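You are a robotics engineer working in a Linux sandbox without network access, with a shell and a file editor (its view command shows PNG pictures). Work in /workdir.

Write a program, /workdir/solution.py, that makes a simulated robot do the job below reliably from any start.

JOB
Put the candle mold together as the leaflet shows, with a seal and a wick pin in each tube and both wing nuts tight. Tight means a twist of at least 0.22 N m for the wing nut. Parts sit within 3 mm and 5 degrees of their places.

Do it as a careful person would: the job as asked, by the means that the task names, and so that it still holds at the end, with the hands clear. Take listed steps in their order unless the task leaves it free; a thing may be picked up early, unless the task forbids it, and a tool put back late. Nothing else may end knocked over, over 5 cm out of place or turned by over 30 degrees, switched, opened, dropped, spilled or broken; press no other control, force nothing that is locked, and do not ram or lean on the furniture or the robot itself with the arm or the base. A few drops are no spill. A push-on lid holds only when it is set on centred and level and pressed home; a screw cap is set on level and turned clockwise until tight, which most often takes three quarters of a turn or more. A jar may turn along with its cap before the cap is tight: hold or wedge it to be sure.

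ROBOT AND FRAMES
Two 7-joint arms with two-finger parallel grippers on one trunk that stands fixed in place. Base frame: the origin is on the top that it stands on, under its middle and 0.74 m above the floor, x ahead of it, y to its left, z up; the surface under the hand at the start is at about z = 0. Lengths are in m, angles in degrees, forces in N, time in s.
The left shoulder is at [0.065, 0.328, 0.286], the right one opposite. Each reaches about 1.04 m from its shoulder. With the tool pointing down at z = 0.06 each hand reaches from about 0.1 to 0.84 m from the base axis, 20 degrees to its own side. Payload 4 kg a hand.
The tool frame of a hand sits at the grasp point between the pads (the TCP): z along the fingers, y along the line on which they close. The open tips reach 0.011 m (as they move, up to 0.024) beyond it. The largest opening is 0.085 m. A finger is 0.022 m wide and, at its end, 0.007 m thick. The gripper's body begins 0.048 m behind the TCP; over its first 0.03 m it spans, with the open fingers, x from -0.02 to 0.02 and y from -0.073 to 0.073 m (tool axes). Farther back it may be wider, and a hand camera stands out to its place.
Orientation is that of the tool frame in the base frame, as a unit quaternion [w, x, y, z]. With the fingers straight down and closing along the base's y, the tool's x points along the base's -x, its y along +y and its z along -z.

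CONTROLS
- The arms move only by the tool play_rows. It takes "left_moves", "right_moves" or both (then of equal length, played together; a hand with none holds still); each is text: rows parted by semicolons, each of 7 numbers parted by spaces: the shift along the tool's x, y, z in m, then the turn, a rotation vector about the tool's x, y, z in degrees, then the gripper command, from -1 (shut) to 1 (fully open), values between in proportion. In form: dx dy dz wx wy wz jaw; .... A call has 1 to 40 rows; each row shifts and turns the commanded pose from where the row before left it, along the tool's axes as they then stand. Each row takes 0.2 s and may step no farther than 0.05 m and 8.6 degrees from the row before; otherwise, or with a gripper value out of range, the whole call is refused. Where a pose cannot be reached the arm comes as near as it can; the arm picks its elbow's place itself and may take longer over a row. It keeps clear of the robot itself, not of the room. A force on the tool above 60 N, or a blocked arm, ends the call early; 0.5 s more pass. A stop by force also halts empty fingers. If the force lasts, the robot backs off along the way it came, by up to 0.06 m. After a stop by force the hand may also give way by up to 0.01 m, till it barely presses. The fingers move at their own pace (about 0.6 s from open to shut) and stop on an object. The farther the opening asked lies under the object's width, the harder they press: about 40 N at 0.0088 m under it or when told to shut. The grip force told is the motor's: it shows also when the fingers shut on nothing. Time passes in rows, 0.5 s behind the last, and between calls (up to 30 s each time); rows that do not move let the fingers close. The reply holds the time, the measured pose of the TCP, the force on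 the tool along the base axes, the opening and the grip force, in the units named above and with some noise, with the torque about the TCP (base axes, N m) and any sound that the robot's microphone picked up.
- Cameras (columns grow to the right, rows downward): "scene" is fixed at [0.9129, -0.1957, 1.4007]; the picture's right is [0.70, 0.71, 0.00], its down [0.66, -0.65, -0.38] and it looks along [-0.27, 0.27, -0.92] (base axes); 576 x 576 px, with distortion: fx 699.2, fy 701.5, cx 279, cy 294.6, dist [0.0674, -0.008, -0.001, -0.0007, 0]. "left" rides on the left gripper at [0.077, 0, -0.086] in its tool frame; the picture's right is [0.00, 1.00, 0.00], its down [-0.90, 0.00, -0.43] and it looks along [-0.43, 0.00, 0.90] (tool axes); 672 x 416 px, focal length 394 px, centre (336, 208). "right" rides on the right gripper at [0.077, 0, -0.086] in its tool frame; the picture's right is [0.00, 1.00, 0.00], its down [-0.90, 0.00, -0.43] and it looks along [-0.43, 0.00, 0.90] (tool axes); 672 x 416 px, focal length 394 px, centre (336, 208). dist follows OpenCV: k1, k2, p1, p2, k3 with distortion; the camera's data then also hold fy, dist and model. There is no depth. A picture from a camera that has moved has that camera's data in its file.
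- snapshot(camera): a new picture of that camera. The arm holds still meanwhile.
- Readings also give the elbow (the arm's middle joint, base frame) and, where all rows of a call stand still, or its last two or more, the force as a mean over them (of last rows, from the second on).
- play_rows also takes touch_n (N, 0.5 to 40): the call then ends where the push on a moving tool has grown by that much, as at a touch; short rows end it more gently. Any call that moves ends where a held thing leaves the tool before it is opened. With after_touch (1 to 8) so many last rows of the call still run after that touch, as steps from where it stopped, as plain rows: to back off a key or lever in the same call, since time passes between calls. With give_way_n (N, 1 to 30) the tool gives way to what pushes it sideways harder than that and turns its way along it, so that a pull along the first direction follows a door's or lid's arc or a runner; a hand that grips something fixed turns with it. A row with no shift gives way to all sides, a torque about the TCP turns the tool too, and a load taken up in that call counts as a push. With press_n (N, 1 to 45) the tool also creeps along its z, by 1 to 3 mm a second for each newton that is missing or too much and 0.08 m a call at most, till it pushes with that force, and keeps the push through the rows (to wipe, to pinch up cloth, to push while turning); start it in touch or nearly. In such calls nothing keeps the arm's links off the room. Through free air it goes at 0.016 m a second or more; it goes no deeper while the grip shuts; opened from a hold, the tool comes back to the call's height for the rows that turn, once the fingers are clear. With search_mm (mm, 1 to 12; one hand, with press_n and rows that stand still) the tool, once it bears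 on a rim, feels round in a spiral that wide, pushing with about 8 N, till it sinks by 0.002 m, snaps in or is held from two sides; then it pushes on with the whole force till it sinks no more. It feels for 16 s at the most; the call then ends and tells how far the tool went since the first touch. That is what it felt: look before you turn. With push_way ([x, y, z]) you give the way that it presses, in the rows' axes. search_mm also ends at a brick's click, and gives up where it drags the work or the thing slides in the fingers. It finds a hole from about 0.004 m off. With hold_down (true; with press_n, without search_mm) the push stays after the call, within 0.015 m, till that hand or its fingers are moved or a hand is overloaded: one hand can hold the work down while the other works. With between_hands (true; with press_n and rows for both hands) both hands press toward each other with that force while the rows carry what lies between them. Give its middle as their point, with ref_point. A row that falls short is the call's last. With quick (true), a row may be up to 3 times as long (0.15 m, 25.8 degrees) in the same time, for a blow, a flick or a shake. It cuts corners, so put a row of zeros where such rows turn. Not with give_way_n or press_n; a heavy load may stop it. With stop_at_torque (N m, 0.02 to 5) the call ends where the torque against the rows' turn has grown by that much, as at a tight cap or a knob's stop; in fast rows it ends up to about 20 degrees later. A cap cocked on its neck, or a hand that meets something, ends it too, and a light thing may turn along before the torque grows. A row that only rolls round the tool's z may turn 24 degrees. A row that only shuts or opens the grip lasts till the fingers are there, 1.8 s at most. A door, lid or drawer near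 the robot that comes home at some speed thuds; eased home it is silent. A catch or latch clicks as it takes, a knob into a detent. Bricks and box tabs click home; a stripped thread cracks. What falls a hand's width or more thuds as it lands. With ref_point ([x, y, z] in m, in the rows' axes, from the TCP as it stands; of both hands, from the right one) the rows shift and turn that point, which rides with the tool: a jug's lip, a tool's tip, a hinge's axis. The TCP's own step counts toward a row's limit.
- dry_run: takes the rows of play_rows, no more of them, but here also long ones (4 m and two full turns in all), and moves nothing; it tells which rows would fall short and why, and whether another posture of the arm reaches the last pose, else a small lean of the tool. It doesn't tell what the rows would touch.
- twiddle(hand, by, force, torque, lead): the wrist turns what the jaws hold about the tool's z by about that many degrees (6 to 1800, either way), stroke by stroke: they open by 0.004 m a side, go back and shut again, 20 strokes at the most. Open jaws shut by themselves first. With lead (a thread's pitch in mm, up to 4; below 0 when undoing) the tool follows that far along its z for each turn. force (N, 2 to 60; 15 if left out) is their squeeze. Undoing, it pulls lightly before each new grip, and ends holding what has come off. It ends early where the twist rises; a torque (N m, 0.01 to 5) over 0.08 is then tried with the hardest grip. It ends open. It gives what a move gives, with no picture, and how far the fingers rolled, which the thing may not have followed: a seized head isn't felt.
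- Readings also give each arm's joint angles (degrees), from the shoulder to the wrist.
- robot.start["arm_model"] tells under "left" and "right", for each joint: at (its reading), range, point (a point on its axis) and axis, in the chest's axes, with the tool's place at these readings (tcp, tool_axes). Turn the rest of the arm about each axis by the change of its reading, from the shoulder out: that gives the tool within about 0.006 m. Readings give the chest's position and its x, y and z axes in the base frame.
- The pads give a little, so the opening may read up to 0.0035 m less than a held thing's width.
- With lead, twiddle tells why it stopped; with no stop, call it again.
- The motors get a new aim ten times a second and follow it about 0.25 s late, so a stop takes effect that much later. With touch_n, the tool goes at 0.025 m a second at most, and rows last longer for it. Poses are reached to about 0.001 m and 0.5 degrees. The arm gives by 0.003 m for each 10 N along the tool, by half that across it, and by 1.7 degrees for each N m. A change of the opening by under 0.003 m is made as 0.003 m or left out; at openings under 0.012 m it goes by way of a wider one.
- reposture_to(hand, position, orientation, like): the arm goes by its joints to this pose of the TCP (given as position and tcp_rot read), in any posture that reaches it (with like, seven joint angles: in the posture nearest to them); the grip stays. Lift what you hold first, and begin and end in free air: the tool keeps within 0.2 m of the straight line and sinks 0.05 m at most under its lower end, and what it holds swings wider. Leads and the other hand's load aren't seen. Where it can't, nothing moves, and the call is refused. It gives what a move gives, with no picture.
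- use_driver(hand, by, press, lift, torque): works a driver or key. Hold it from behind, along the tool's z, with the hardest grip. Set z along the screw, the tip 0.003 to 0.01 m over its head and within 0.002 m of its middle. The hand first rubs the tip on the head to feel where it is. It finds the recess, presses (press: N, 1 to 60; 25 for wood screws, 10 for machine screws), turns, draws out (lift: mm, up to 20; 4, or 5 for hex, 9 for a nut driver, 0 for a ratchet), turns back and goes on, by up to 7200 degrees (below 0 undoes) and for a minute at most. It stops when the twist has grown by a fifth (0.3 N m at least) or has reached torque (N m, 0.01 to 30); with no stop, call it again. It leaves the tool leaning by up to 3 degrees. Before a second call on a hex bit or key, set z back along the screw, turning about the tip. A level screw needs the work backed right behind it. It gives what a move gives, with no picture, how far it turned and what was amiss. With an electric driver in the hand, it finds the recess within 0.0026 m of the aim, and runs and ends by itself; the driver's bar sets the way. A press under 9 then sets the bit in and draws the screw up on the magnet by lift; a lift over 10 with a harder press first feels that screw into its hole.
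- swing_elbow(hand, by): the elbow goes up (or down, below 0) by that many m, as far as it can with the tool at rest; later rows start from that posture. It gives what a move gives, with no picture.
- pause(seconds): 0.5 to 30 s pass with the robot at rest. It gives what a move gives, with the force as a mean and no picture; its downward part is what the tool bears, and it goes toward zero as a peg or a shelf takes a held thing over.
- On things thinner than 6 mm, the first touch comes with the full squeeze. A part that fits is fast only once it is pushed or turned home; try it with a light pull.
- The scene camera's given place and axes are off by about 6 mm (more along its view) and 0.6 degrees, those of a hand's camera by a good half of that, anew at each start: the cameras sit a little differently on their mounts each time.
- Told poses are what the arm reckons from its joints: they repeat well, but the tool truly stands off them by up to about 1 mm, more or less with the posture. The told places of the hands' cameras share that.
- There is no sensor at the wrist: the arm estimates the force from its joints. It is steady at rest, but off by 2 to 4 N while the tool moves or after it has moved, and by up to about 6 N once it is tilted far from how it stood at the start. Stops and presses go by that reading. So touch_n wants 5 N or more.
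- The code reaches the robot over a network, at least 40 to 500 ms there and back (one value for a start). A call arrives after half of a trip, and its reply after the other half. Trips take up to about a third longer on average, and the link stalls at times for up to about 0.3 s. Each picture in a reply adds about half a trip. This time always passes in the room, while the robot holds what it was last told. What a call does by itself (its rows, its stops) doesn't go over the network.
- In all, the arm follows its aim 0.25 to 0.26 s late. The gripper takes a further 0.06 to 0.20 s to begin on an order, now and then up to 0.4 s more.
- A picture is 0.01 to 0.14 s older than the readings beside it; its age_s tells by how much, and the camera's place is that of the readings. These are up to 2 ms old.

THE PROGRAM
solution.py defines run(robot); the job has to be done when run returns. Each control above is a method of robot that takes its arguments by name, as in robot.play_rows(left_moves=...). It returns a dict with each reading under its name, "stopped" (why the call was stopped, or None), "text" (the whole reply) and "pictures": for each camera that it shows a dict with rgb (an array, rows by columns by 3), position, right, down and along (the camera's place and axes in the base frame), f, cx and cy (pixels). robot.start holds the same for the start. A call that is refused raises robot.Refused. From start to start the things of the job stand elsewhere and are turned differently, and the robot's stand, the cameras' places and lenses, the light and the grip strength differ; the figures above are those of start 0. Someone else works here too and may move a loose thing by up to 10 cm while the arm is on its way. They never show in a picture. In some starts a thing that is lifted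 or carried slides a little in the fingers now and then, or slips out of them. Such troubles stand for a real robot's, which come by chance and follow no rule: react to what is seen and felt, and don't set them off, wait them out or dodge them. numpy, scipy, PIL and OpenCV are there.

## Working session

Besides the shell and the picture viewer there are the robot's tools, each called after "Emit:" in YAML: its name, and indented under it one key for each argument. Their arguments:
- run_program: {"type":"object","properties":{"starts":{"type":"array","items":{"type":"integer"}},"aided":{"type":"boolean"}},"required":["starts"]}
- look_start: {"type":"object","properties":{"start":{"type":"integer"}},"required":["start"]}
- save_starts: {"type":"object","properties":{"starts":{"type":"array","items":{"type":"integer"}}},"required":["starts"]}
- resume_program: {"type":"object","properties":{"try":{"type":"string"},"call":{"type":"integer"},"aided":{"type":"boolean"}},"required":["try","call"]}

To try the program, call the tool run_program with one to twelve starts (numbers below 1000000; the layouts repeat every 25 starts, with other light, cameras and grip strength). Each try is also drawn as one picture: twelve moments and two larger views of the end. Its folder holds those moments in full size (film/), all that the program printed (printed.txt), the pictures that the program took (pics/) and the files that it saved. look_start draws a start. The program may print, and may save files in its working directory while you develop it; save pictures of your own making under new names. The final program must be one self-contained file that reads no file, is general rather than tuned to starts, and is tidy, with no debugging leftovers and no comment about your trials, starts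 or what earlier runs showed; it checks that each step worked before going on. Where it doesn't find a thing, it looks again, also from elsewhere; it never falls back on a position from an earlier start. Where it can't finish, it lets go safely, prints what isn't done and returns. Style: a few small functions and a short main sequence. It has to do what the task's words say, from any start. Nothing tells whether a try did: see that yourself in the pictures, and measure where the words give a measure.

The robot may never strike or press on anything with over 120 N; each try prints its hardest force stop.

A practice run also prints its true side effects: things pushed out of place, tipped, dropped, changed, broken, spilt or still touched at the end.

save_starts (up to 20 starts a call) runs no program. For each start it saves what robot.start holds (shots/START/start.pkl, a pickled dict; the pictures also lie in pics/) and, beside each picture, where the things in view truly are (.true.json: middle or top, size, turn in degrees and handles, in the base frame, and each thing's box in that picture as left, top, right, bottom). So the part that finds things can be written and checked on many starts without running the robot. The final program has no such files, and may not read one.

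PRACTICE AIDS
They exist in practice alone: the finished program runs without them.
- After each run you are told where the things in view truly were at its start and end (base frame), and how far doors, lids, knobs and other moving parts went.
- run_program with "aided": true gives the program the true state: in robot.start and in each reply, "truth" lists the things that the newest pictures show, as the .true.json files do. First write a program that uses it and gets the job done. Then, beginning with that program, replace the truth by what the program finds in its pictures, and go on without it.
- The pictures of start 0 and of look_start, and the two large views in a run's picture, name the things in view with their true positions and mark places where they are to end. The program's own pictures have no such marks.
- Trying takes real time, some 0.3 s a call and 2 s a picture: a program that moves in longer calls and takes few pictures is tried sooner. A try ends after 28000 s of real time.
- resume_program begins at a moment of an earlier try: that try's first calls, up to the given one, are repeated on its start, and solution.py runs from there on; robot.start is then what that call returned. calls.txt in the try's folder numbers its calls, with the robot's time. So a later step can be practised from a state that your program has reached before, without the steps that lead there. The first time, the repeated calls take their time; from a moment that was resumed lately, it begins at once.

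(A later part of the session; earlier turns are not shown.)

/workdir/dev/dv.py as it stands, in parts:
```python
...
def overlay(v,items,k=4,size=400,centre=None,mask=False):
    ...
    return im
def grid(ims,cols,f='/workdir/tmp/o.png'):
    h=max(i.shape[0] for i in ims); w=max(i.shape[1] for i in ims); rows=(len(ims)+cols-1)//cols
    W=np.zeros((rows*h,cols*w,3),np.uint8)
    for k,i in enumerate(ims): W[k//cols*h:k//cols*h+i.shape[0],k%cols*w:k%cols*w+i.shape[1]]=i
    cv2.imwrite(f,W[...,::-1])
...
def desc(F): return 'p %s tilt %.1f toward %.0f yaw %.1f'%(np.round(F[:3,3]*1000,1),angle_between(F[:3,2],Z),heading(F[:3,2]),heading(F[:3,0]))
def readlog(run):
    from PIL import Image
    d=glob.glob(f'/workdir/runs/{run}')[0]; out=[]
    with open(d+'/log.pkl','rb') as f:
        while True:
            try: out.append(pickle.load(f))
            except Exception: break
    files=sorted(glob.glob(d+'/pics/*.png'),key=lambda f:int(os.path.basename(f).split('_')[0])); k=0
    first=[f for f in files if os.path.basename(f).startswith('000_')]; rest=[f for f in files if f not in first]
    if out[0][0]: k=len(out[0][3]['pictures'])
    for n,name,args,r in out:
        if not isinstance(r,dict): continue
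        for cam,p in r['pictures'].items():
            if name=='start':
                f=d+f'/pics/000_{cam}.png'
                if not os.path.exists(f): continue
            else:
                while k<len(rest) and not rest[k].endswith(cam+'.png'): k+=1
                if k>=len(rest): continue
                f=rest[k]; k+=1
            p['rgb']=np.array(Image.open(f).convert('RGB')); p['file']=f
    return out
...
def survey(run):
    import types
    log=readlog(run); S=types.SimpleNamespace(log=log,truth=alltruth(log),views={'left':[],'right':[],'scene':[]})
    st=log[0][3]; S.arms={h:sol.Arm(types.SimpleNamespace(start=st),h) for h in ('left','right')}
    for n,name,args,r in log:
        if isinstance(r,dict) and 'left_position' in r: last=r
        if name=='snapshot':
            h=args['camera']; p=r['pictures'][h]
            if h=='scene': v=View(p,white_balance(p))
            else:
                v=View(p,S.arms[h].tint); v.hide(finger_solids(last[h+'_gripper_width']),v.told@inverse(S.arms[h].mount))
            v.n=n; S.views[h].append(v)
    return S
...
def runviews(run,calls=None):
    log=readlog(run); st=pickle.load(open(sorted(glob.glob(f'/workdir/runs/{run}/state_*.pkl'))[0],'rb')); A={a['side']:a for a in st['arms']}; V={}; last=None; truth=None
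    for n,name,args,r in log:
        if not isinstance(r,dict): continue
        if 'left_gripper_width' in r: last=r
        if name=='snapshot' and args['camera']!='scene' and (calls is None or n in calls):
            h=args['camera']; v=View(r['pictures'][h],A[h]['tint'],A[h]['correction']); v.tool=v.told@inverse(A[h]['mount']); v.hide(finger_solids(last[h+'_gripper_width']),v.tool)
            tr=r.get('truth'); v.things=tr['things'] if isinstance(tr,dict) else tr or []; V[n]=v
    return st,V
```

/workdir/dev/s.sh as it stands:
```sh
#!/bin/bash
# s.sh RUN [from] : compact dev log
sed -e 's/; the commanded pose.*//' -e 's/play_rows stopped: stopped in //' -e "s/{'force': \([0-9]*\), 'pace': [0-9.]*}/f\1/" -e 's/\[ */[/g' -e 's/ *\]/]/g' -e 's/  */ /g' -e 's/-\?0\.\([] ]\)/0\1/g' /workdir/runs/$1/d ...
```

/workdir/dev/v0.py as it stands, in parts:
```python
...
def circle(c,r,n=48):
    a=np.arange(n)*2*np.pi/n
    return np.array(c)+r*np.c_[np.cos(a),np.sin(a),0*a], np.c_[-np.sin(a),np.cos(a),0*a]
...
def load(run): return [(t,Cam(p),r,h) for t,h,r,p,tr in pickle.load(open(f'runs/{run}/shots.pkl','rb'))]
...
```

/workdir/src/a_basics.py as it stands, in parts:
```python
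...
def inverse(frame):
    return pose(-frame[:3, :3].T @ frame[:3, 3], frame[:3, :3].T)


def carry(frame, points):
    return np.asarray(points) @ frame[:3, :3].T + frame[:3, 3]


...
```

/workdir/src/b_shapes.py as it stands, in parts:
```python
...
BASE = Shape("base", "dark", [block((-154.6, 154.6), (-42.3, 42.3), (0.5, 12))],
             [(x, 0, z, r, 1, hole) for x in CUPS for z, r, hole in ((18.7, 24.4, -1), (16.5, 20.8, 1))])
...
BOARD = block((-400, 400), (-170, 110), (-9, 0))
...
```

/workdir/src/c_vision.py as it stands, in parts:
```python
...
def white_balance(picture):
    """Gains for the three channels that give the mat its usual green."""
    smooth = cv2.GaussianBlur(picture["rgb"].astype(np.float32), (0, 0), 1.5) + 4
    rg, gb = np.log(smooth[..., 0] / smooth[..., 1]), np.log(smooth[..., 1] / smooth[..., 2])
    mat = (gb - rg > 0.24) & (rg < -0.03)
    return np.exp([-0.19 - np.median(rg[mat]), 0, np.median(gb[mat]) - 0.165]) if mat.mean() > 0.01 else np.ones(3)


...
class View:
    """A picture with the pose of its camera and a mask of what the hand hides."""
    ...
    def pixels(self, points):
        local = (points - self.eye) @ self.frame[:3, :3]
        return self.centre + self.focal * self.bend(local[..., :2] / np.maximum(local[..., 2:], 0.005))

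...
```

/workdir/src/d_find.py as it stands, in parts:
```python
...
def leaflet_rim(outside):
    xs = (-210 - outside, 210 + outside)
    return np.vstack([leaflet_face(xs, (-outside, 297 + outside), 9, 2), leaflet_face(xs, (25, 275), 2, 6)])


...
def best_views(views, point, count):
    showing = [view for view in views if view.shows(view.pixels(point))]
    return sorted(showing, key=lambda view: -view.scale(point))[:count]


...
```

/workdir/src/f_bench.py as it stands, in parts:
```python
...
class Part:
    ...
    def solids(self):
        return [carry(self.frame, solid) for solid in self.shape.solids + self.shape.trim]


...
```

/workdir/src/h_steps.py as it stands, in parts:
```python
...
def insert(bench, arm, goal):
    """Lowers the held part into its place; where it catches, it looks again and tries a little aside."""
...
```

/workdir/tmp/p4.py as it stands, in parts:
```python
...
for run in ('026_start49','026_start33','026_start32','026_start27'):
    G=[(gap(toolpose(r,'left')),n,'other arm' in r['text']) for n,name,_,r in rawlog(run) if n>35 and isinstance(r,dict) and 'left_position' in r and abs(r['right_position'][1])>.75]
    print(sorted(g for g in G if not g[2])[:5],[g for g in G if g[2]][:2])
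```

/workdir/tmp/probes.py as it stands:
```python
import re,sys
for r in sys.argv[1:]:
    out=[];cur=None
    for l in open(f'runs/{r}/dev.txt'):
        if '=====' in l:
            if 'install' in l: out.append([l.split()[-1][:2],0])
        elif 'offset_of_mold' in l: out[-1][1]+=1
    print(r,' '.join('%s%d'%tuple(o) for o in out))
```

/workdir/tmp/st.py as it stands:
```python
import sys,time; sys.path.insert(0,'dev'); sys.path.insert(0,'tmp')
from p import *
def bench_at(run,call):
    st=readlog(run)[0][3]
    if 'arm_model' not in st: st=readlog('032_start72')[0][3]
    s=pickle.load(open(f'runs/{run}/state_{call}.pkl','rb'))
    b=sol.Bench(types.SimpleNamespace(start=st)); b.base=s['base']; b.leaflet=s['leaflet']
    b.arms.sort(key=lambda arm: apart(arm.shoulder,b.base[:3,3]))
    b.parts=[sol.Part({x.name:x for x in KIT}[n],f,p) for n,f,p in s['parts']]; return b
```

Emit:
run_program:
  starts: [76,89,90,92,98,93]
  aided: true

```text
start 76: the program ran to its end; ended at 2112 s after 1040 calls; force stops 0; side effects: none; picture: runs/035_start76/film.png
truly, at the start (base frame, m): mold tube middle [0.299, -0.023, 0.059], turned 54.0 degrees; rubber seal middle [0.243, -0.078, 0.018], turned -49.0 degrees; wick pin middle [0.368, -0.071, 0.077], turned 54.0 degrees; mold tube middle [0.144, -0.223, 0.05], turned 157.0 degrees; rubber seal middle [0.37, -0.17, 0.018], turned -139.0 degrees; wick pin middle [0.322, -0.139, 0.077], turned 54.0 degrees; mold tube middle [0.76, 0.278, 0.059], turned 52.0 degrees; rubber seal middle [0.864, 0.289, 0.009], turned -19.0 degrees; wick pin middle [0.619, 0.278, 0.077], turned 54.0 degrees; mold tube middle [0.607, 0.501, 0.059], turned 99.0 degrees; rubber seal middle [0.672, 0.123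, 0.013], turned 139.0 degrees; wick pin middle [0.664, 0.342, 0.077], turned 54.0 degrees; pouring pan middle [0.542, 0.067, 0.025], turned 54.0 degrees; fiber washer middle [0.311, -0.211, 0.021], turned 54.0 degrees; fiber washer middle [0.732, 0.373, 0.021], turned 54.0 degrees; wing nut middle [0.184, -0.11, 0.015], turned -56.0 degrees
truly, at the end (base frame, m): mold tube middle [0.398, 0.063, 0.076], turned 25.0 degrees; rubber seal middle [0.432, 0.11, 0.032], turned 71.0 degrees; wick pin middle [0.43, 0.112, 0.091], turned 68.0 degrees; mold tube middle [0.466, 0.158, 0.076], turned 167.0 degrees; rubber seal middle [0.466, 0.157, 0.032], turned -37.0 degrees; wick pin middle [0.465, 0.159, 0.091], turned 100.0 degrees; mold tube middle [0.5, 0.204, 0.076], turned 78.0 degrees; wick pin middle [0.399, 0.065, 0.091], turned 26.0 degrees; mold tube middle [0.432, 0.11, 0.076], turned -7.0 degrees; wick pin middle [0.502, 0.204, 0.091], turned 40.0 degrees; pouring pan middle [0.449, 0.134, 0.134], turned 54.0 degrees; fiber washer middle [0.369, 0.022, 0.132], turned -8.0 degrees; fiber washer middle [0.53, 0.245, 0.132], turned 96.0 degrees; wing nut middle [0.53, 0.245, 0.145], turned -77.0 degrees; wing nut middle [0.368, 0.022, 0.145], turned -106.0 degrees
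Trying again: the left arm was stopped: stopped in row 3 (left hand): the held thing left the tool; the commanded pose is now the measured one.
Trying again: the fingers did not get hold of the wing nut.
Trying again: the fingers did not get hold of the wing nut.
The mold is together and both wing nuts are tight.

start 89: the program ran to its end; ended at 2583 s after 1155 calls; force stops 0; side effects: none; picture: runs/035_start89/film.png
truly, at the start (base frame, m): mold tube middle [0.264, -0.081, 0.059], turned 84.0 degrees; rubber seal middle [0.142, -0.111, 0.015], turned 162.0 degrees; wick pin middle [0.369, -0.055, 0.077], turned 48.0 degrees; mold tube middle [0.383, -0.156, 0.059], turned -173.0 degrees; rubber seal middle [0.186, -0.041, 0.018], turned -144.0 degrees; mold tube middle [0.868, 0.231, 0.019], turned 50.0 degrees; rubber seal middle [0.619, 0.34, 0.018], turned -169.0 degrees; wick pin middle [0.656, 0.265, 0.077], turned 48.0 degrees; mold tube middle [0.573, 0.408, 0.059], turned -51.0 degrees; rubber seal middle [0.599, -0.034, 0.009], turned 46.0 degrees; wick pin middle [0.708, 0.323, 0.077], turned 48.0 degrees; pouring pan middle [0.556, 0.063, 0.025], turned 48.0 degrees; fiber washer middle [0.297, -0.187, 0.021], turned 48.0 degrees; fiber washer middle [0.779, 0.347, 0.021], turned 48.0 degrees; wing nut middle [0.348, -0.24, 0.016], turned -94.0 degrees; wing nut middle [0.752, 0.408, 0.015], turned -88.0 degrees
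truly, at the end (base frame, m): mold tube middle [0.49, 0.162, 0.076], turned -173.0 degrees; wick pin middle [0.532, 0.205, 0.091], turned 91.0 degrees; mold tube middle [0.451, 0.119, 0.076], turned -105.0 degrees; wick pin middle [0.414, 0.074, 0.091], turned 64.0 degrees; mold tube middle [0.53, 0.205, 0.076], turned 32.0 degrees; rubber seal middle [0.491, 0.162, 0.032], turned 132.0 degrees; wick pin middle [0.453, 0.118, 0.091], turned 35.0 degrees; mold tube middle [0.413, 0.075, 0.076], turned -145.0 degrees; rubber seal middle [0.451, 0.119, 0.032], turned 105.0 degrees; wick pin middle [0.493, 0.161, 0.091], turned 19.0 degrees; pouring pan middle [0.471, 0.141, 0.134], turned 48.0 degrees; fiber washer middle [0.378, 0.038, 0.132], turned -158.0 degrees; fiber washer middle [0.563, 0.243, 0.132], turned 90.0 degrees; wing nut middle [0.379, 0.038, 0.145], turned -103.0 degrees; wing nut middle [0.564, 0.243, 0.145], turned -76.0 degrees
Trying again: no loose part of this kind is in sight and within reach.
Trying again: no loose part of this kind is in sight and within reach.
The mold is together and both wing nuts are tight.

start 90: the program ran to its end; ended at 1841 s after 940 calls; force stops 0; side effects: none; picture: runs/035_start90/film.png
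truly, at the start (base frame, m): mold tube middle [0.239, -0.048, 0.059], turned -89.0 degrees; rubber seal middle [0.064, -0.155, 0.009], turned -69.0 degrees; wick pin middle [0.289, -0.089, 0.077], turned 44.0 degrees; mold tube middle [0.171, -0.084, 0.059], turned 44.0 degrees; rubber seal middle [0.114, -0.219, 0.009], turned -15.0 degrees; wick pin middle [0.231, -0.147, 0.077], turned 44.0 degrees; mold tube middle [0.512, 0.306, 0.059], turned -179.0 degrees; rubber seal middle [0.732, 0.15, 0.013], turned 119.0 degrees; wick pin middle [0.599, 0.208, 0.077], turned 44.0 degrees; mold tube middle [0.492, 0.417, 0.019], turned 43.0 degrees; rubber seal middle [0.805, 0.185, 0.009], turned 139.0 degrees; wick pin middle [0.656, 0.262, 0.077], turned 44.0 degrees; pouring pan middle [0.503, 0.014, 0.025], turned -122.0 degrees; fiber washer middle [0.207, -0.216, 0.021], turned 44.0 degrees; fiber washer middle [0.728, 0.281, 0.021], turned 44.0 degrees; wing nut middle [0.286, -0.2, 0.015], turned 87.0 degrees
truly, at the end (base frame, m): mold tube middle [0.343, 0.037, 0.076], turned -36.0 degrees; wick pin middle [0.344, 0.035, 0.091], turned 58.0 degrees; mold tube middle [0.385, 0.077, 0.076], turned 126.0 degrees; wick pin middle [0.469, 0.155, 0.091], turned 104.0 degrees; mold tube middle [0.427, 0.117, 0.076], turned 179.0 degrees; wick pin middle [0.386, 0.075, 0.091], turned 28.0 degrees; mold tube middle [0.468, 0.157, 0.076], turned -125.0 degrees; rubber seal middle [0.385, 0.077, 0.032], turned 163.0 degrees; wick pin middle [0.428, 0.115, 0.091], turned 15.0 degrees; pouring pan middle [0.406, 0.098, 0.134], turned 44.0 degrees; fiber washer middle [0.505, 0.193, 0.132], turned -154.0 degrees; fiber washer middle [0.305, 0.003, 0.132], turned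 134.0 degrees; wing nut middle [0.305, 0.002, 0.145], turned -115.0 degrees; wing nut middle [0.505, 0.192, 0.145], turned -83.0 degrees
Trying again: the seal is not where it was.
The mold is together and both wing nuts are tight.

start 92: the program ran to its end; ended at 2329 s after 1318 calls; force stops 0; side effects: none; picture: runs/035_start92/film.png
truly, at the start (base frame, m): mold tube middle [0.116, -0.173, 0.05], turned -48.0 degrees; rubber seal middle [0.397, -0.114, 0.018], turned 43.0 degrees; wick pin middle [0.347, -0.058, 0.077], turned 43.0 degrees; mold tube middle [0.258, -0.061, 0.059], turned 179.0 degrees; rubber seal middle [0.3, -0.223, 0.018], turned 16.0 degrees; wick pin middle [0.289, -0.115, 0.077], turned 43.0 degrees; mold tube middle [0.791, 0.44, 0.05], turned -103.0 degrees; rubber seal middle [0.745, 0.241, 0.018], turned 99.0 degrees; wick pin middle [0.66, 0.236, 0.077], turned 43.0 degrees; mold tube middle [0.583, 0.484, 0.02], turned 41.0 degrees; rubber seal middle [0.689, 0.432, 0.018], turned 90.0 degrees; wick pin middle [0.717, 0.291, 0.077], turned 43.0 degrees; pouring pan middle [0.544, 0.044, 0.025], turned 43.0 degrees; fiber washer middle [0.264, -0.184, 0.021], turned 43.0 degrees; fiber washer middle [0.789, 0.309, 0.021], turned 43.0 degrees; wing nut middle [0.342, -0.134, 0.015], turned 79.0 degrees
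truly, at the end (base frame, m): mold tube middle [0.444, 0.107, 0.076], turned -69.0 degrees; wick pin middle [0.442, 0.111, 0.091], turned 57.0 degrees; mold tube middle [0.402, 0.068, 0.076], turned -125.0 degrees; wick pin middle [0.405, 0.065, 0.091], turned 73.0 degrees; mold tube middle [0.487, 0.148, 0.076], turned -120.0 degrees; wick pin middle [0.484, 0.149, 0.091], turned 29.0 degrees; mold tube middle [0.53, 0.187, 0.076], turned -105.0 degrees; wick pin middle [0.526, 0.186, 0.091], turned 28.0 degrees; pouring pan middle [0.465, 0.128, 0.134], turned 43.0 degrees; fiber washer middle [0.365, 0.034, 0.132], turned 138.0 degrees; fiber washer middle [0.566, 0.222, 0.132], turned 89.0 degrees; wing nut middle [0.365, 0.033, 0.145], turned 6.0 degrees; wing nut middle [0.54, 0.011, 0.02], turned -69.0 degrees
Trying again: the left arm was stopped: stopped in row 4 (left hand): the held thing left the tool; the commanded pose is now the measured one.
Trying again: the left arm was stopped: stopped in row 1 (left hand): the held thing left the tool; the commanded pose is now the measured one.
Trying again: the wing nut is not where it was.
Trying again: the wing nut is not where it was.
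Trying again: no loose part of this kind is in sight and within reach.
Trying again: no loose part of this kind is in sight and within reach.
Trying again: no loose part of this kind is in sight and within reach.
CRASH                                                                              ~~~~^^^^^^^^^^^^^^^^^^^^
  File "solution.py", line 1653, in persist
    back_off(bench)
    ~~~~~~~~^^^^^^^
  File "solution.py", line 1792, in limited
    if _G['troubles']>LIMIT: raise RuntimeError('too many troubles')
                             ^^^^^^^^^^^^^^^^^^^^^^^^^^^^^^^^^^^^^^^
RuntimeError: too many troubles

start 98: the program ran to its end; ended at 1905 s after 982 calls; force stops 0; side effects: none; picture: runs/035_start98/film.png
truly, at the start (base frame, m): mold tube middle [0.346, -0.197, 0.059], turned -26.0 degrees; rubber seal middle [0.234, -0.036, 0.018], turned -88.0 degrees; wick pin middle [0.361, -0.071, 0.077], turned 38.0 degrees; mold tube middle [0.15, -0.068, 0.059], turned 140.0 degrees; mold tube middle [0.669, 0.38, 0.059], turned 127.0 degrees; rubber seal middle [0.806, 0.041, 0.009], turned -116.0 degrees; wick pin middle [0.698, 0.196, 0.077], turned 38.0 degrees; mold tube middle [0.63, 0.338, 0.059], turned -51.0 degrees; rubber seal middle [0.778, 0.398, 0.016], turned 3.0 degrees; wick pin middle [0.759, 0.245, 0.077], turned 38.0 degrees; pouring pan middle [0.594, -0.022, 0.022], turned -149.0 degrees; fiber washer middle [0.833, 0.257, 0.021], turned 38.0 degrees; wing nut middle [0.917, 0.227, 0.007], turned -80.0 degrees; candle mold leaflet middle [0.375, 0.313, 0.133], turned 37.0 degrees; candle mold base middle [0.495, 0.104, 0.076], turned 38.0 degrees; candle mold board middle [0.513, 0.081, 0.02], turned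 38.0 degrees
truly, at the end (base frame, m): mold tube middle [0.472, 0.086, 0.076], turned 51.0 degrees; wick pin middle [0.425, 0.051, 0.091], turned 54.0 degrees; mold tube middle [0.427, 0.05, 0.076], turned -147.0 degrees; rubber seal middle [0.427, 0.05, 0.032], turned -67.0 degrees; wick pin middle [0.474, 0.085, 0.091], turned 68.0 degrees; mold tube middle [0.518, 0.122, 0.076], turned 140.0 degrees; wick pin middle [0.519, 0.12, 0.091], turned 24.0 degrees; mold tube middle [0.563, 0.158, 0.076], turned -6.0 degrees; wick pin middle [0.563, 0.156, 0.091], turned 22.0 degrees; pouring pan middle [0.493, 0.104, 0.134], turned -142.0 degrees; fiber washer middle [0.386, 0.019, 0.132], turned 145.0 degrees; fiber washer middle [0.602, 0.19, 0.132], turned 66.0 degrees; wing nut middle [0.386, 0.018, 0.145], turned -110.0 degrees; wing nut middle [0.603, 0.19, 0.145], turned -80.0 degrees
Trying again: the left arm was stopped: stopped in row 3 (left hand): the held thing left the tool; the commanded pose is now the measured one.
The mold is together and both wing nuts are tight.

start 93: the program ran to its end; ended at 3015 s after 1194 calls; force stops 0; side effects: candle mold leaflet on the floor; picture: runs/035_start93/film.png
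truly, at the start (base frame, m): mold tube middle [0.282, 0.042, 0.029], turned 153.0 degrees; rubber seal middle [0.228, -0.077, 0.018], turned -36.0 degrees; mold tube middle [0.34, -0.189, 0.059], turned -144.0 degrees; rubber seal middle [0.22, -0.172, 0.009], turned -30.0 degrees; wick pin middle [0.33, -0.054, 0.077], turned 52.0 degrees; mold tube middle [0.608, 0.492, 0.059], turned 135.0 degrees; rubber seal middle [0.739, 0.252, 0.015], turned 178.0 degrees; wick pin middle [0.654, 0.345, 0.077], turned 51.0 degrees; mold tube middle [0.745, 0.139, 0.02], turned -130.0 degrees; rubber seal middle [0.814, 0.363, 0.018], turned 29.0 degrees; wick pin middle [0.704, 0.406, 0.077], turned 51.0 degrees; pouring pan middle [0.565, 0.139, 0.025], turned 51.0 degrees; fiber washer middle [0.318, -0.124, 0.021], turned 51.0 degrees; fiber washer middle [0.773, 0.434, 0.021], turned 51.0 degrees; wing nut middle [0.812, 0.295, 0.007], turned 126.0 degrees; candle mold leaflet middle [0.489, 0.02, 0.128], turned 162.0 degrees
truly, at the end (base frame, m): mold tube middle [0.304, 0.001, 0.029], turned 157.0 degrees; rubber seal middle [0.638, 0.186, 0.034], turned -60.0 degrees; wick pin middle [0.416, -0.024, 0.077], turned 58.0 degrees; mold tube middle [0.39, -0.23, 0.059], turned -139.0 degrees; rubber seal middle [0.563, 0.436, 0.018], turned 82.0 degrees; wick pin middle [0.37, -0.092, 0.077], turned 10.0 degrees; mold tube middle [0.602, 0.47, 0.059], turned 139.0 degrees; rubber seal middle [0.752, 0.242, 0.015], turned -177.0 degrees; wick pin middle [0.664, 0.327, 0.077], turned 56.0 degrees; mold tube middle [0.745, 0.139, 0.02], turned -130.0 degrees; rubber seal middle [0.818, 0.359, 0.018], turned 34.0 degrees; wick pin middle [0.705, 0.392, 0.077],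 turned 55.0 degrees; pouring pan middle [0.588, 0.116, 0.025], turned 55.0 degrees; fiber washer middle [0.363, -0.167, 0.021], turned 55.0 degrees; fiber washer middle [0.772, 0.426, 0.021], turned 55.0 degrees; wing nut middle [0.35, -0.04, 0.016], turned -113.0 degrees
Trying again: the seal is not where it was.
Trying again: something is in the left hand's way.
Trying again: the seal is not where it was.
Trying again: the seal is not where it was.
Trying again: the seal is not where it was.
Trying again: something is in the left hand's way.
Trying again: something is in the left hand's way.
CRASH                                                                              ~~~~^^^^^^^^^^^^^^^^^^^^
  File "solution.py", line 1653, in persist
    back_off(bench)
    ~~~~~~~~^^^^^^^
  File "solution.py", line 1792, in limited
    if _G['troubles']>LIMIT: raise RuntimeError('too many troubles')
                             ^^^^^^^^^^^^^^^^^^^^^^^^^^^^^^^^^^^^^^^
RuntimeError: too many troubles
```

```bash
cd /workdir; python tmp/probes.py 035_start76 035_start89 035_start90 035_start92 035_start98; dev/s.sh 035_start92 | awk '/===== 25/{p=1} /Traceback/{p=0} p' | grep -v "stroke\|back_off\|look_again" | head -50 | cut -c1-170
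```

```text
035_start76 se1 se1 se1 se1 pi1 pi1 pi1 pi1 tu1 tu1 tu1 tu1 pa1 wa1 wa1 nu1 nu1
035_start89 se1 se2 se1 se1 pi1 pi1 pi1 pi1 tu1 tu1 tu1 tu1 pa2 wa1 wa1 nu1 nu1
035_start90 se1 se1 se1 se1 pi1 pi1 pi1 pi1 tu1 tu1 tu1 tu1 pa1 wa1 wa1 nu1 nu1
035_start92 se1 se1 se1 se1 pi1 pi1 pi1 pi1 tu1 tu1 tu1 tu1 pa1 wa1 wa1 nu1 nu0
035_start98 se1 se1 se1 se1 pi1 pi1 pi1 pi1 tu1 tu1 tu1 tu1 pa4 wa1 wa1 nu1 nu1
#779 1484s ===== 25 install wing nut
#779 1484s choose s-0/d-1.8 wing nut DOWN129R l e1.9 (3.6/16 2.8/16) a129 lean 0>0 roll -40>-31 at [0.574 0.373 0.014]
#783 1493s inspect n2 [0.8, 0.79] 0.79 moved d [0.3 -0.1 -0.1] r [0.1 -0.3 0.3] err [209.1 339.8 -130.8] tilt 129.7/0
#786 1503s inspect n1 [0.87] 0.87 moved d [-0.4 0.1 0.4] r [0.3 0.6 -0.1] err [208.8 339.9 -130.4] tilt 129.7/0
#789 1508s feel f6 above 4.1 xy [0.2 0.3] F [-0.3 3.5 2.6] touch
#791 1510s grasp width 17.9 tool err d [0.3 -0.4 -1.7] r [0.1 0.1 -0.1]
#795 1525s feel f6 above 1.2 xy [0.2 -0.6] F [-0.2 3.7 2.5] 
#797 1527s set_down 
#801 1533s inspect TROUBLE the wing nut is not where it was
#801 1533s install TROUBLE the wing nut is not where it was
#811 1544s fit_in_place wing nut n2 0.09 NONE
#839 1581s recognise 14 views: seal 0 wick pin 0 tube 0 pan 0 washer 0 wing nut 0
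#869 1632s recognise 28 views: seal 0 wick pin 0 tube 0 pan 0 washer 0 wing nut 0
#898 1680s recognise 42 views: seal 0 wick pin 0 tube 0 pan 0 washer 0 wing nut 0
#929 1725s recognise 56 views: seal 0 wick pin 0 tube 0 pan 0 washer 0 wing nut 0
#929 1725s choose TROUBLE no loose part of this kind is in sight and within reach
#929 1725s install TROUBLE no loose part of this kind is in sight and within reach
#940 1746s fit_in_place wing nut n2 0.10 NONE
#968 1781s recognise 14 views: seal 0 wick pin 0 tube 0 pan 0 washer 0 wing nut 0
#998 1834s recognise 28 views: seal 0 wick pin 0 tube 0 pan 0 washer 0 wing nut 0
#1027 1880s recognise 42 views: seal 0 wick pin 0 tube 0 pan 0 washer 0 wing nut 0
#1058 1925s recognise 56 views: seal 0 wick pin 0 tube 0 pan 0 washer 0 wing nut 0
#1058 1925s install TROUBLE no loose part of this kind is in sight and within reach
#1069 1946s fit_in_place wing nut n2 0.08 NONE
#1097 1981s recognise 14 views: seal 0 wick pin 0 tube 0 pan 0 washer 0 wing nut 0
#1128 2035s recognise 28 views: seal 0 wick pin 0 tube 0 pan 0 washer 0 wing nut 0
#1157 2081s recognise 42 views: seal 0 wick pin 0 tube 0 pan 0 washer 0 wing nut 0
#1188 2126s recognise 56 views: seal 0 wick pin 0 tube 0 pan 0 washer 0 wing nut 0
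#1188 2126s install TROUBLE no loose part of this kind is in sight and within reach
#1199 2148s fit_in_place wing nut n2 0.08 NONE
#1228 2184s recognise 14 views: seal 0 wick pin 0 tube 0 pan 0 washer 0 wing nut 0
#1258 2237s recognise 28 views: seal 0 wick pin 0 tube 0 pan 0 washer 0 wing nut 0
#1287 2285s recognise 42 views: seal 0 wick pin 0 tube 0 pan 0 washer 0 wing nut 0
#1318 2329s recognise 56 views: seal 0 wick pin 0 tube 0 pan 0 washer 0 wing nut 0
#1318 2329s install TROUBLE no loose part of this kind is in sight and within reach
```

View /workdir/runs/035_start93/film.png

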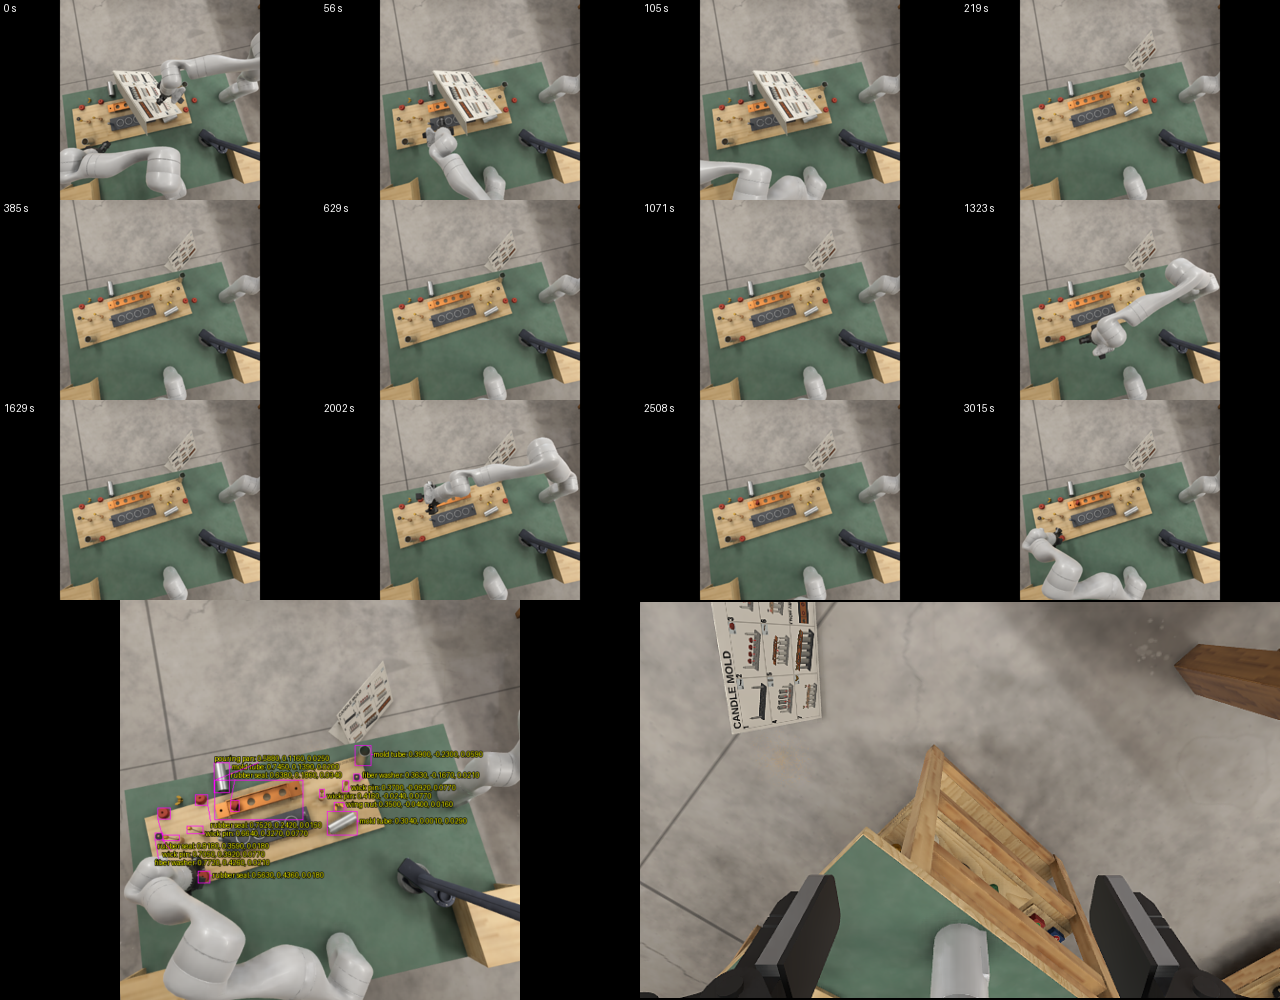

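```bash
cd /workdir && dev/s.sh 035_start93 | head -24 | cut -c1-170; cat > tmp/lf.py <<'E'
import sys; sys.path.insert(0,'dev')
from dv import *
import re
run='035_start93'
log=readlog(run); p=[r['pictures']['scene'] for n,name,a,r in log if name=='snapshot' and a['camera']=='scene'][0]
st=pickle.load(open(sorted(glob.glob(f'runs/{run}/state_*.pkl'),key=lambda f:int(re.findall(r'state_(\d+)',f)[0]))[0],'rb'))
v=View(p,white_balance(p)); print(desc(st['base']),desc(st['leaflet']))
im=cv2.resize(p['rgb'],None,fx=2,fy=2)
for u in v.pixels(carry(st['leaflet'],leaflet_rim(0)))*2: cv2.circle(im,tuple(int(x) for x in u),3,(255,0,255),-1)
for u in v.pixels(carry(st['base'],np.vstack([BOARD,BASE.solids[0]])))*2: cv2.circle(im,tuple(int(x) for x in u),3,(0,255,255),-1)
cv2.imwrite('tmp/o.png',im[250:1000,:,::-1])
last=None
for n,name,a,r in log[:330]:
    tr=r.get('truth') if isinstance(r,dict) else None; tr=tr['things'] if isinstance(tr,dict) else tr or []
    for t in tr:
        if 'leaflet' in t['name'] and (last is None or np.linalg.norm(np.subtract(t['centre'],last))>.004): last=t['centre']; print(n,name,r.get('time_s'),t['centre'],t['tilt'],r.get('left_position'),r.get('right_position'))
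E
python tmp/lf.py
```

```text
#28 72s calibrate left n5 base p [474.7 212.5 7.9] tilt 0.0>0 yaw 50.9 corr d [-4.1 -1. 1.4] r [-0.1 0.4 0]
#56 116s calibrate left n19 base p [475. 212.8 7.9] tilt 0.0>0 yaw 50.7 corr d [-2.2 -1.3 1.5] r [-0.1 0 0.1]
#56 116s calibrate right n5 base p [476.3 213.3 7.9] tilt 0.0>0 yaw 50.5 corr d [-0.9 -5.1 -4.4] r [0 0 0]
#56 116s recognise 19 views: seal 4 wick pin 3 tube 2 pan 0 washer 2 wing nut 1
#85 193s travel SHORT d [0.1 11.9 29.4] r [-3.3 -1.5 0.5] [14.6, 13.6, -32.1, 88.8, 8.3, 76.3, 97.7]
#86 193s recognise 33 views: seal 4 wick pin 3 tube 2 pan 1 washer 2 wing nut 1
#87 219s travel SHORT d [12.7 -11.4 5.8] r [-3. 1.7 -0.8] [-58.5, 21.9, 39.7, 61.1, -11.4, 99.2, 9.6]
#115 268s recognise 47 views: seal 4 wick pin 3 tube 2 pan 0 washer 2 wing nut 1
#144 342s travel SHORT d [248. 55.6 0.4] r [-24.5 -40.5 46.3] [83.7, 11.5, -27.2, 104.0, 29.6, 105.1, -90.0]
#149 348s recognise 61 views: seal 3 wick pin 3 tube 2 pan 0 washer 1 wing nut 1
#149 348s ===== 1 install seal
#149 348s choose s0/d3.8 seal DOWN0 l e7.6 (3.8/16 3.8/16) a0 lean 0>0 roll -0>1 at [0.228 -0.076 0.017]
#150 385s travel SHORT d [-4.3 1.9 3.2] r [-0.2 0 0.1] [-70.3, 19.5, 24.9, 62.6, -8.1, 99.5, 7.4]
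#154 397s inspect TROUBLE the seal is not where it was
#154 397s install TROUBLE the seal is not where it was
#160 405s back_off 
#164 410s fit_in_place seal n2 0.00 NONE
#193 462s recognise 14 views: seal 4 wick pin 1 tube 4 pan 0 washer 2 wing nut 2
#223 531s recognise 28 views: seal 4 wick pin 1 tube 4 pan 0 washer 2 wing nut 2
#252 602s recognise 42 views: seal 4 wick pin 1 tube 3 pan 0 washer 2 wing nut 2
#282 679s travel SHORT d [246.3 56.2 -0.3] r [-24.6 -40.4 45.5] [90.8, 11.1, -19.3, 104.2, 29.1, 104.3, -88.3]
#287 686s recognise 56 views: seal 4 wick pin 1 tube 3 pan 0 washer 2 wing nut 2
#287 686s look_again 0.09 d [0 0 0] r [0 0 0]
#287 686s choose s0/d3.8 seal DOWN0 l e7.5 (3.7/16 3.8/16) a0 lean 1>0 roll -16>3 at [0.219 -0.17 0.007]
p [475.  212.8   7.9] tilt 0.0 toward 0 yaw 50.7 p [553.   80.4  -1.1] tilt 0.0 toward 0 yaw -25.6
0 start 0.0 [0.489, 0.02, 0.128] 102 [0.4484, 0.4376, 0.2662] [0.3759, -0.0112, 0.2716]
```

View /workdir/tmp/o.png

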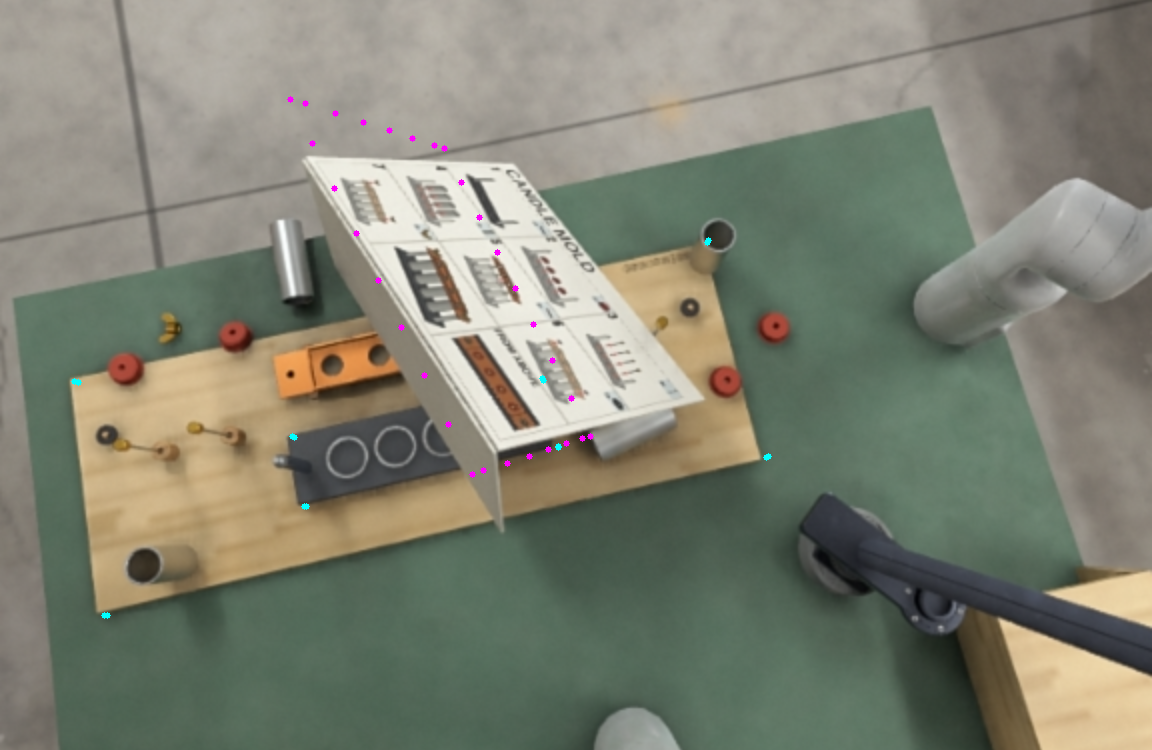

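```bash
cd /workdir && cat > tmp/q.py <<'E'
import sys; sys.path.insert(0,'dev')
from dv import *
st,V=runviews('035_start92',range(798,840)); c=np.array([.54,.011,.02]); ims=[]
for v in best_views(list(V.values()),c,4):
    ims.append(overlay(v,[],k=4,size=320,centre=v.pixels(c))); print([(t['centre'],t['tilt']) for t in v.things if t['name']=='wing nut'])
grid(ims,4)
E
python tmp/q.py; dev/s.sh 035_start89 | grep -B4 -A7 "choose TROUBLE" | grep -v "back_off\|look_again" | cut -c1-170 | head -40; dev/s.sh 035_start76 | grep -B5 "grasp TROUBLE" | cut -c1-170
```

```text
[([0.365, 0.033, 0.145], 0)]
[([0.365, 0.033, 0.145], 0)]
[([0.365, 0.033, 0.145], 0)]
[([0.365, 0.033, 0.145], 0)]
#310 724s offset_of_mold [0.3 -0.4 0] 0.59
#314 733s feel f6 above 0.1 xy [-0.3 -0.6] F [3. -0.4 0.1] 
#317 736s fit_in_place wick pin n1 0.66 d [0 0 0] err [-1.5 -0.6 0.3] tilt 2.0/2
#317 736s ===== 12 install wick pin
#317 736s choose TROUBLE no loose part of this kind is in sight and within reach
#317 736s install TROUBLE no loose part of this kind is in sight and within reach
#327 758s fit_in_place wick pin n2 0.07 NONE
#356 805s recognise 14 views: seal 0 wick pin 1 tube 3 pan 1 washer 2 wing nut 2
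#387 874s recognise 28 views: seal 0 wick pin 1 tube 3 pan 1 washer 2 wing nut 2
#418 948s recognise 42 views: seal 0 wick pin 1 tube 3 pan 1 washer 2 wing nut 2
#452 1022s recognise 56 views: seal 0 wick pin 1 tube 3 pan 1 washer 2 wing nut 2
#662 1352s choose s0/d1.3 wing nut DOWN97 l e6.2 (3.3/16 2.9/16) a114 lean 0>17 roll 110>64 at [0.183 -0.109 0.015]
#666 1360s inspect n2 [0.84, 0.84] 0.85 moved d [0.6 -0.6 0] r [0.1 -1.2 -0.5] err [-0.4 1.3 -0.3] tilt 114.0/114
#666 1360s choose s7/d1.3 wing nut DOWN36 l e2.1 (3.1/16 2.0/16) a91 lean 22>54 roll -70>68 at [0.184 -0.11 0.015]
#670 1370s inspect n1 [0.75] 0.76 moved d [0.9 0.4 0] r [0 -1.1 -3.] err [0.3 1.8 -0.4] tilt 114.0/114
#673 1376s feel f6 above 6.3 xy [0.1 -0.6] F [-1.5 0.4 2.5] touch
#675 1379s grasp TROUBLE the fingers did not get hold of the wing nut
--
#715 1439s choose s7/d1.3 wing nut DOWN37 l e0.2 (1.2/16 1.5/16) a98 lean 15>61 roll -75>-75 at [0.182 -0.108 0.015]
#720 1450s inspect n2 [0.91, 0.91] 0.91 moved d [0.3 0.2 0.1] r [0.8 1. 1.6] err [-0.5 1.2 -0.4] tilt 114.0/114
#720 1450s choose s6/d1.3 wing nut DOWN37 l e0.1 (1.1/16 1.9/16) a91 lean 22>54 roll -74>92 at [0.182 -0.108 0.015]
#725 1462s inspect n1 [0.72] 0.73 moved d [1. -0.2 0.1] r [0 -1.6 -3.2] err [0.4 1.3 -0.3] tilt 113.9/114
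#728 1468s feel f6 above 7.2 xy [0.2 -0.2] F [-0.9 -0.2 1.7] touch
#730 1471s grasp TROUBLE the fingers did not get hold of the wing nut
```

View /workdir/tmp/o.png

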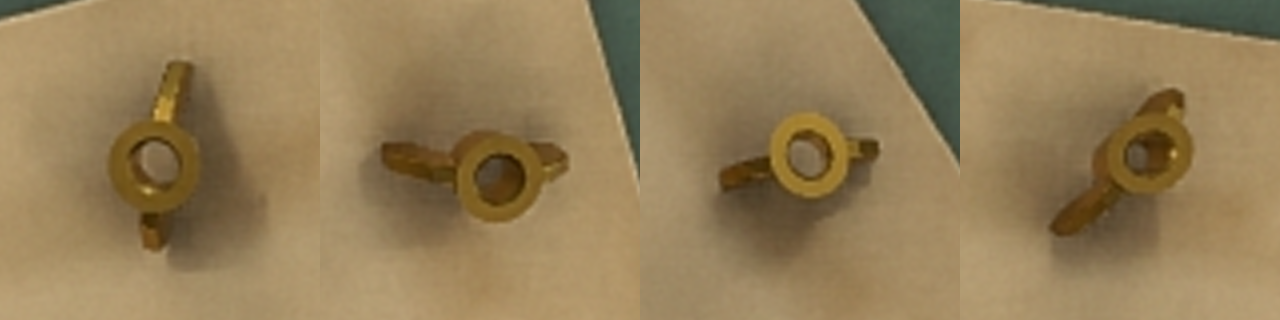

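```bash
cd /workdir && dev/s.sh 035_start89 | grep "recognise\|choose\|=====  \?1[2-6]\|TROUBLE" | cut -c1-150 | head -50; python - <<'E'
import sys; sys.path.insert(0,'tmp')
from st import *
b=bench_at('035_start89',317)
for p in b.parts:
    if not p.placed: print(p.shape.name,desc(p.frame),'|',desc(inverse(b.base)@p.frame))
E
```

```text
#59 132s recognise 19 views: seal 4 wick pin 4 tube 3 pan 1 washer 2 wing nut 2
#89 200s recognise 33 views: seal 4 wick pin 4 tube 3 pan 1 washer 2 wing nut 2
#120 278s recognise 47 views: seal 4 wick pin 4 tube 4 pan 1 washer 2 wing nut 2
#120 278s choose s0/d3.8 seal direct l e6.5 (3.6/16 3.4/16) a7 lean 8>7 roll 14>54 at [0.185 -0.042 0.018]
#143 347s choose s0/d3.8 seal direct l e7.3 (3.8/16 3.6/16) a0 lean 0>0 roll -7>46 at [0.598 -0.033 0.009]
#172 403s choose s0/d3.8 seal direct l e7.0 (3.4/16 3.6/16) a0 lean 0>0 roll 76>39 at [0.617 0.34 0.018]
#195 452s choose s0/d3.8 seal direct l e6.5 (3.5/16 3.5/16) a7 lean 18>7 roll -8>33 at [0.141 -0.111 0.017]
#199 461s choose s0/d3.8 seal direct l e6.4 (3.4/16 3.5/16) a7 lean 17>7 roll -21>33 at [0.141 -0.11 0.016]
#254 604s choose s0/d7.3 wick pin direct l e7.5 (3.8/16 3.8/16) a0 lean 1>0 roll 3>-6 at [0.314 -0.117 0.077]
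#275 649s choose s0/d7.3 wick pin direct l e7.6 (3.8/16 3.8/16) a0 lean 1>0 roll -6>1 at [0.655 0.264 0.077]
#296 692s choose s0/d7.3 wick pin direct l e6.8 (3.6/16 3.7/16) a7 lean 9>7 roll 4>-6 at [0.707 0.323 0.077]
#317 736s ===== 12 install wick pin
#317 736s choose TROUBLE no loose part of this kind is in sight and within reach
#317 736s install TROUBLE no loose part of this kind is in sight and within reach
#356 805s recognise 14 views: seal 0 wick pin 1 tube 3 pan 1 washer 2 wing nut 2
#387 874s recognise 28 views: seal 0 wick pin 1 tube 3 pan 1 washer 2 wing nut 2
#418 948s recognise 42 views: seal 0 wick pin 1 tube 3 pan 1 washer 2 wing nut 2
#452 1022s recognise 56 views: seal 0 wick pin 1 tube 3 pan 1 washer 2 wing nut 2
#474 1094s ===== 13 install tube
#474 1094s choose s0/d12.5 tube direct l e6.5 (3.8/16 2.7/16) a0 lean 0>0 roll 1>-51 at [0.572 0.407 0.059]
#497 1138s ===== 14 install tube
#497 1138s choose s0/d12.5 tube direct l e6.6 (3.8/16 2.8/16) a0 lean 0>0 roll -3>31 at [0.382 -0.156 0.059]
#522 1186s ===== 15 install tube
#546 1233s ===== 16 install tube
#546 1233s install TROUBLE no loose part of this kind is in sight and within reach
#585 1294s recognise 14 views: seal 0 wick pin 0 tube 1 pan 1 washer 2 wing nut 2
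#585 1294s choose s0/d12.5 tube DOWN0 l e2.0 (3.0/16 2.5/16) a52 lean 38>53 roll -34>-91 at [0.866 0.231 0.02]
#680 1510s choose s0/d6.5 pan direct l e6.9 (3.4/16 3.4/16) a0 lean 0>0 roll 76>73 at [0.555 0.063 0.025]
#709 1560s choose s0/d4.0 washer direct l e4.4 (2.7/16 1.6/16) a0 lean 0>0 roll -53>76 at [0.296 -0.187 0.022]
#731 1607s choose s-0/d4.0 washer direct l e2.9 (1.9/16 1.6/16) a7 lean 7>7 roll 2>58 at [0.778 0.347 0.022]
#735 1617s choose s-0/d4.0 washer direct l e3.0 (1.9/16 1.6/16) a7 lean 7>7 roll 1>58 at [0.778 0.347 0.022]
#753 1652s choose s6/d1.3 wing nut DOWN30 l e3.0 (3.0/16 2.5/16) a83 lean 15>53 roll -120>86 at [0.347 -0.24 0.016]
#783 1722s choose s0/d4.8 wing nut direct l e7.1 (3.7/16 3.4/16) a0 lean 0>0 roll -20>-89 at [0.565 0.045 0.02]
#887 1976s choose s-6/d1.3 wing nut DOWN36 l e2.5 (3.4/16 2.0/16) a88 lean 22>51 roll -5>-88 at [0.751 0.408 0.016]
#891 1985s choose s-6/d1.3 wing nut DOWN37 l e0.7 (3.4/16 0.2/16) a91 lean 23>54 roll -5>-81 at [0.751 0.407 0.016]
#914 2040s choose s0/d4.8 wing nut direct l e7.3 (3.8/16 3.5/16) a0 lean 0>0 roll 5>58 at [0.228 -0.055 0.02]
wick pin p [384.6 253.7   2.2] tilt 88.0 toward -132 yaw -42.4 | p [ 27.2 139.3  -7.1] tilt 88.0 toward 180 yaw -90.3
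tube p [263.5 -81.2   9.3] tilt 0.0 toward -50 yaw 48.0 | p [-302.6    4.8    0. ] tilt 0.0 toward -98 yaw 0.0
tube p [ 381.6 -156.2    9.3] tilt 0.0 toward -59 yaw 45.2 | p [-279.2 -133.1    0. ] tilt 0.0 toward -107 yaw -2.8
tube p [903.3 199.7  19.9] tilt 89.9 toward 140 yaw -130.1 | p [ 334.5 -282.    10.6] tilt 89.9 toward 92 yaw -178.1
tube p [572.2 407.5   9.3] tilt 0.0 toward -23 yaw 46.4 | p [267. 103.   0.] tilt 0.0 toward -71 yaw -1.5
pan p [555.2  63.3  17.8] tilt 0.0 toward 49 yaw 47.9 | p [   0.1 -115.     8.5] tilt 0.0 toward 1 yaw -0.0
washer p [777.  347.6  19.8] tilt 0.0 toward 76 yaw 49.5 | p [359.7 -89.2  10.5] tilt 0.0 toward 29 yaw 1.5
washer p [ 295.7 -187.2   19.8] tilt 0.0 toward 138 yaw 50.4 | p [-359.8  -90.1   10.5] tilt 0.0 toward 90 yaw 2.4
wing nut p [760.3 408.   20.1] tilt 114.0 toward -178 yaw -88.4 | p [393.4 -36.3  10.8] tilt 114.0 toward 134 yaw -136.4
wing nut p [ 358.3 -241.1   19.2] tilt 101.7 toward 175 yaw -92.8 | p [-357.9 -172.6    9.9] tilt 101.7 toward 127 yaw -140.7
```

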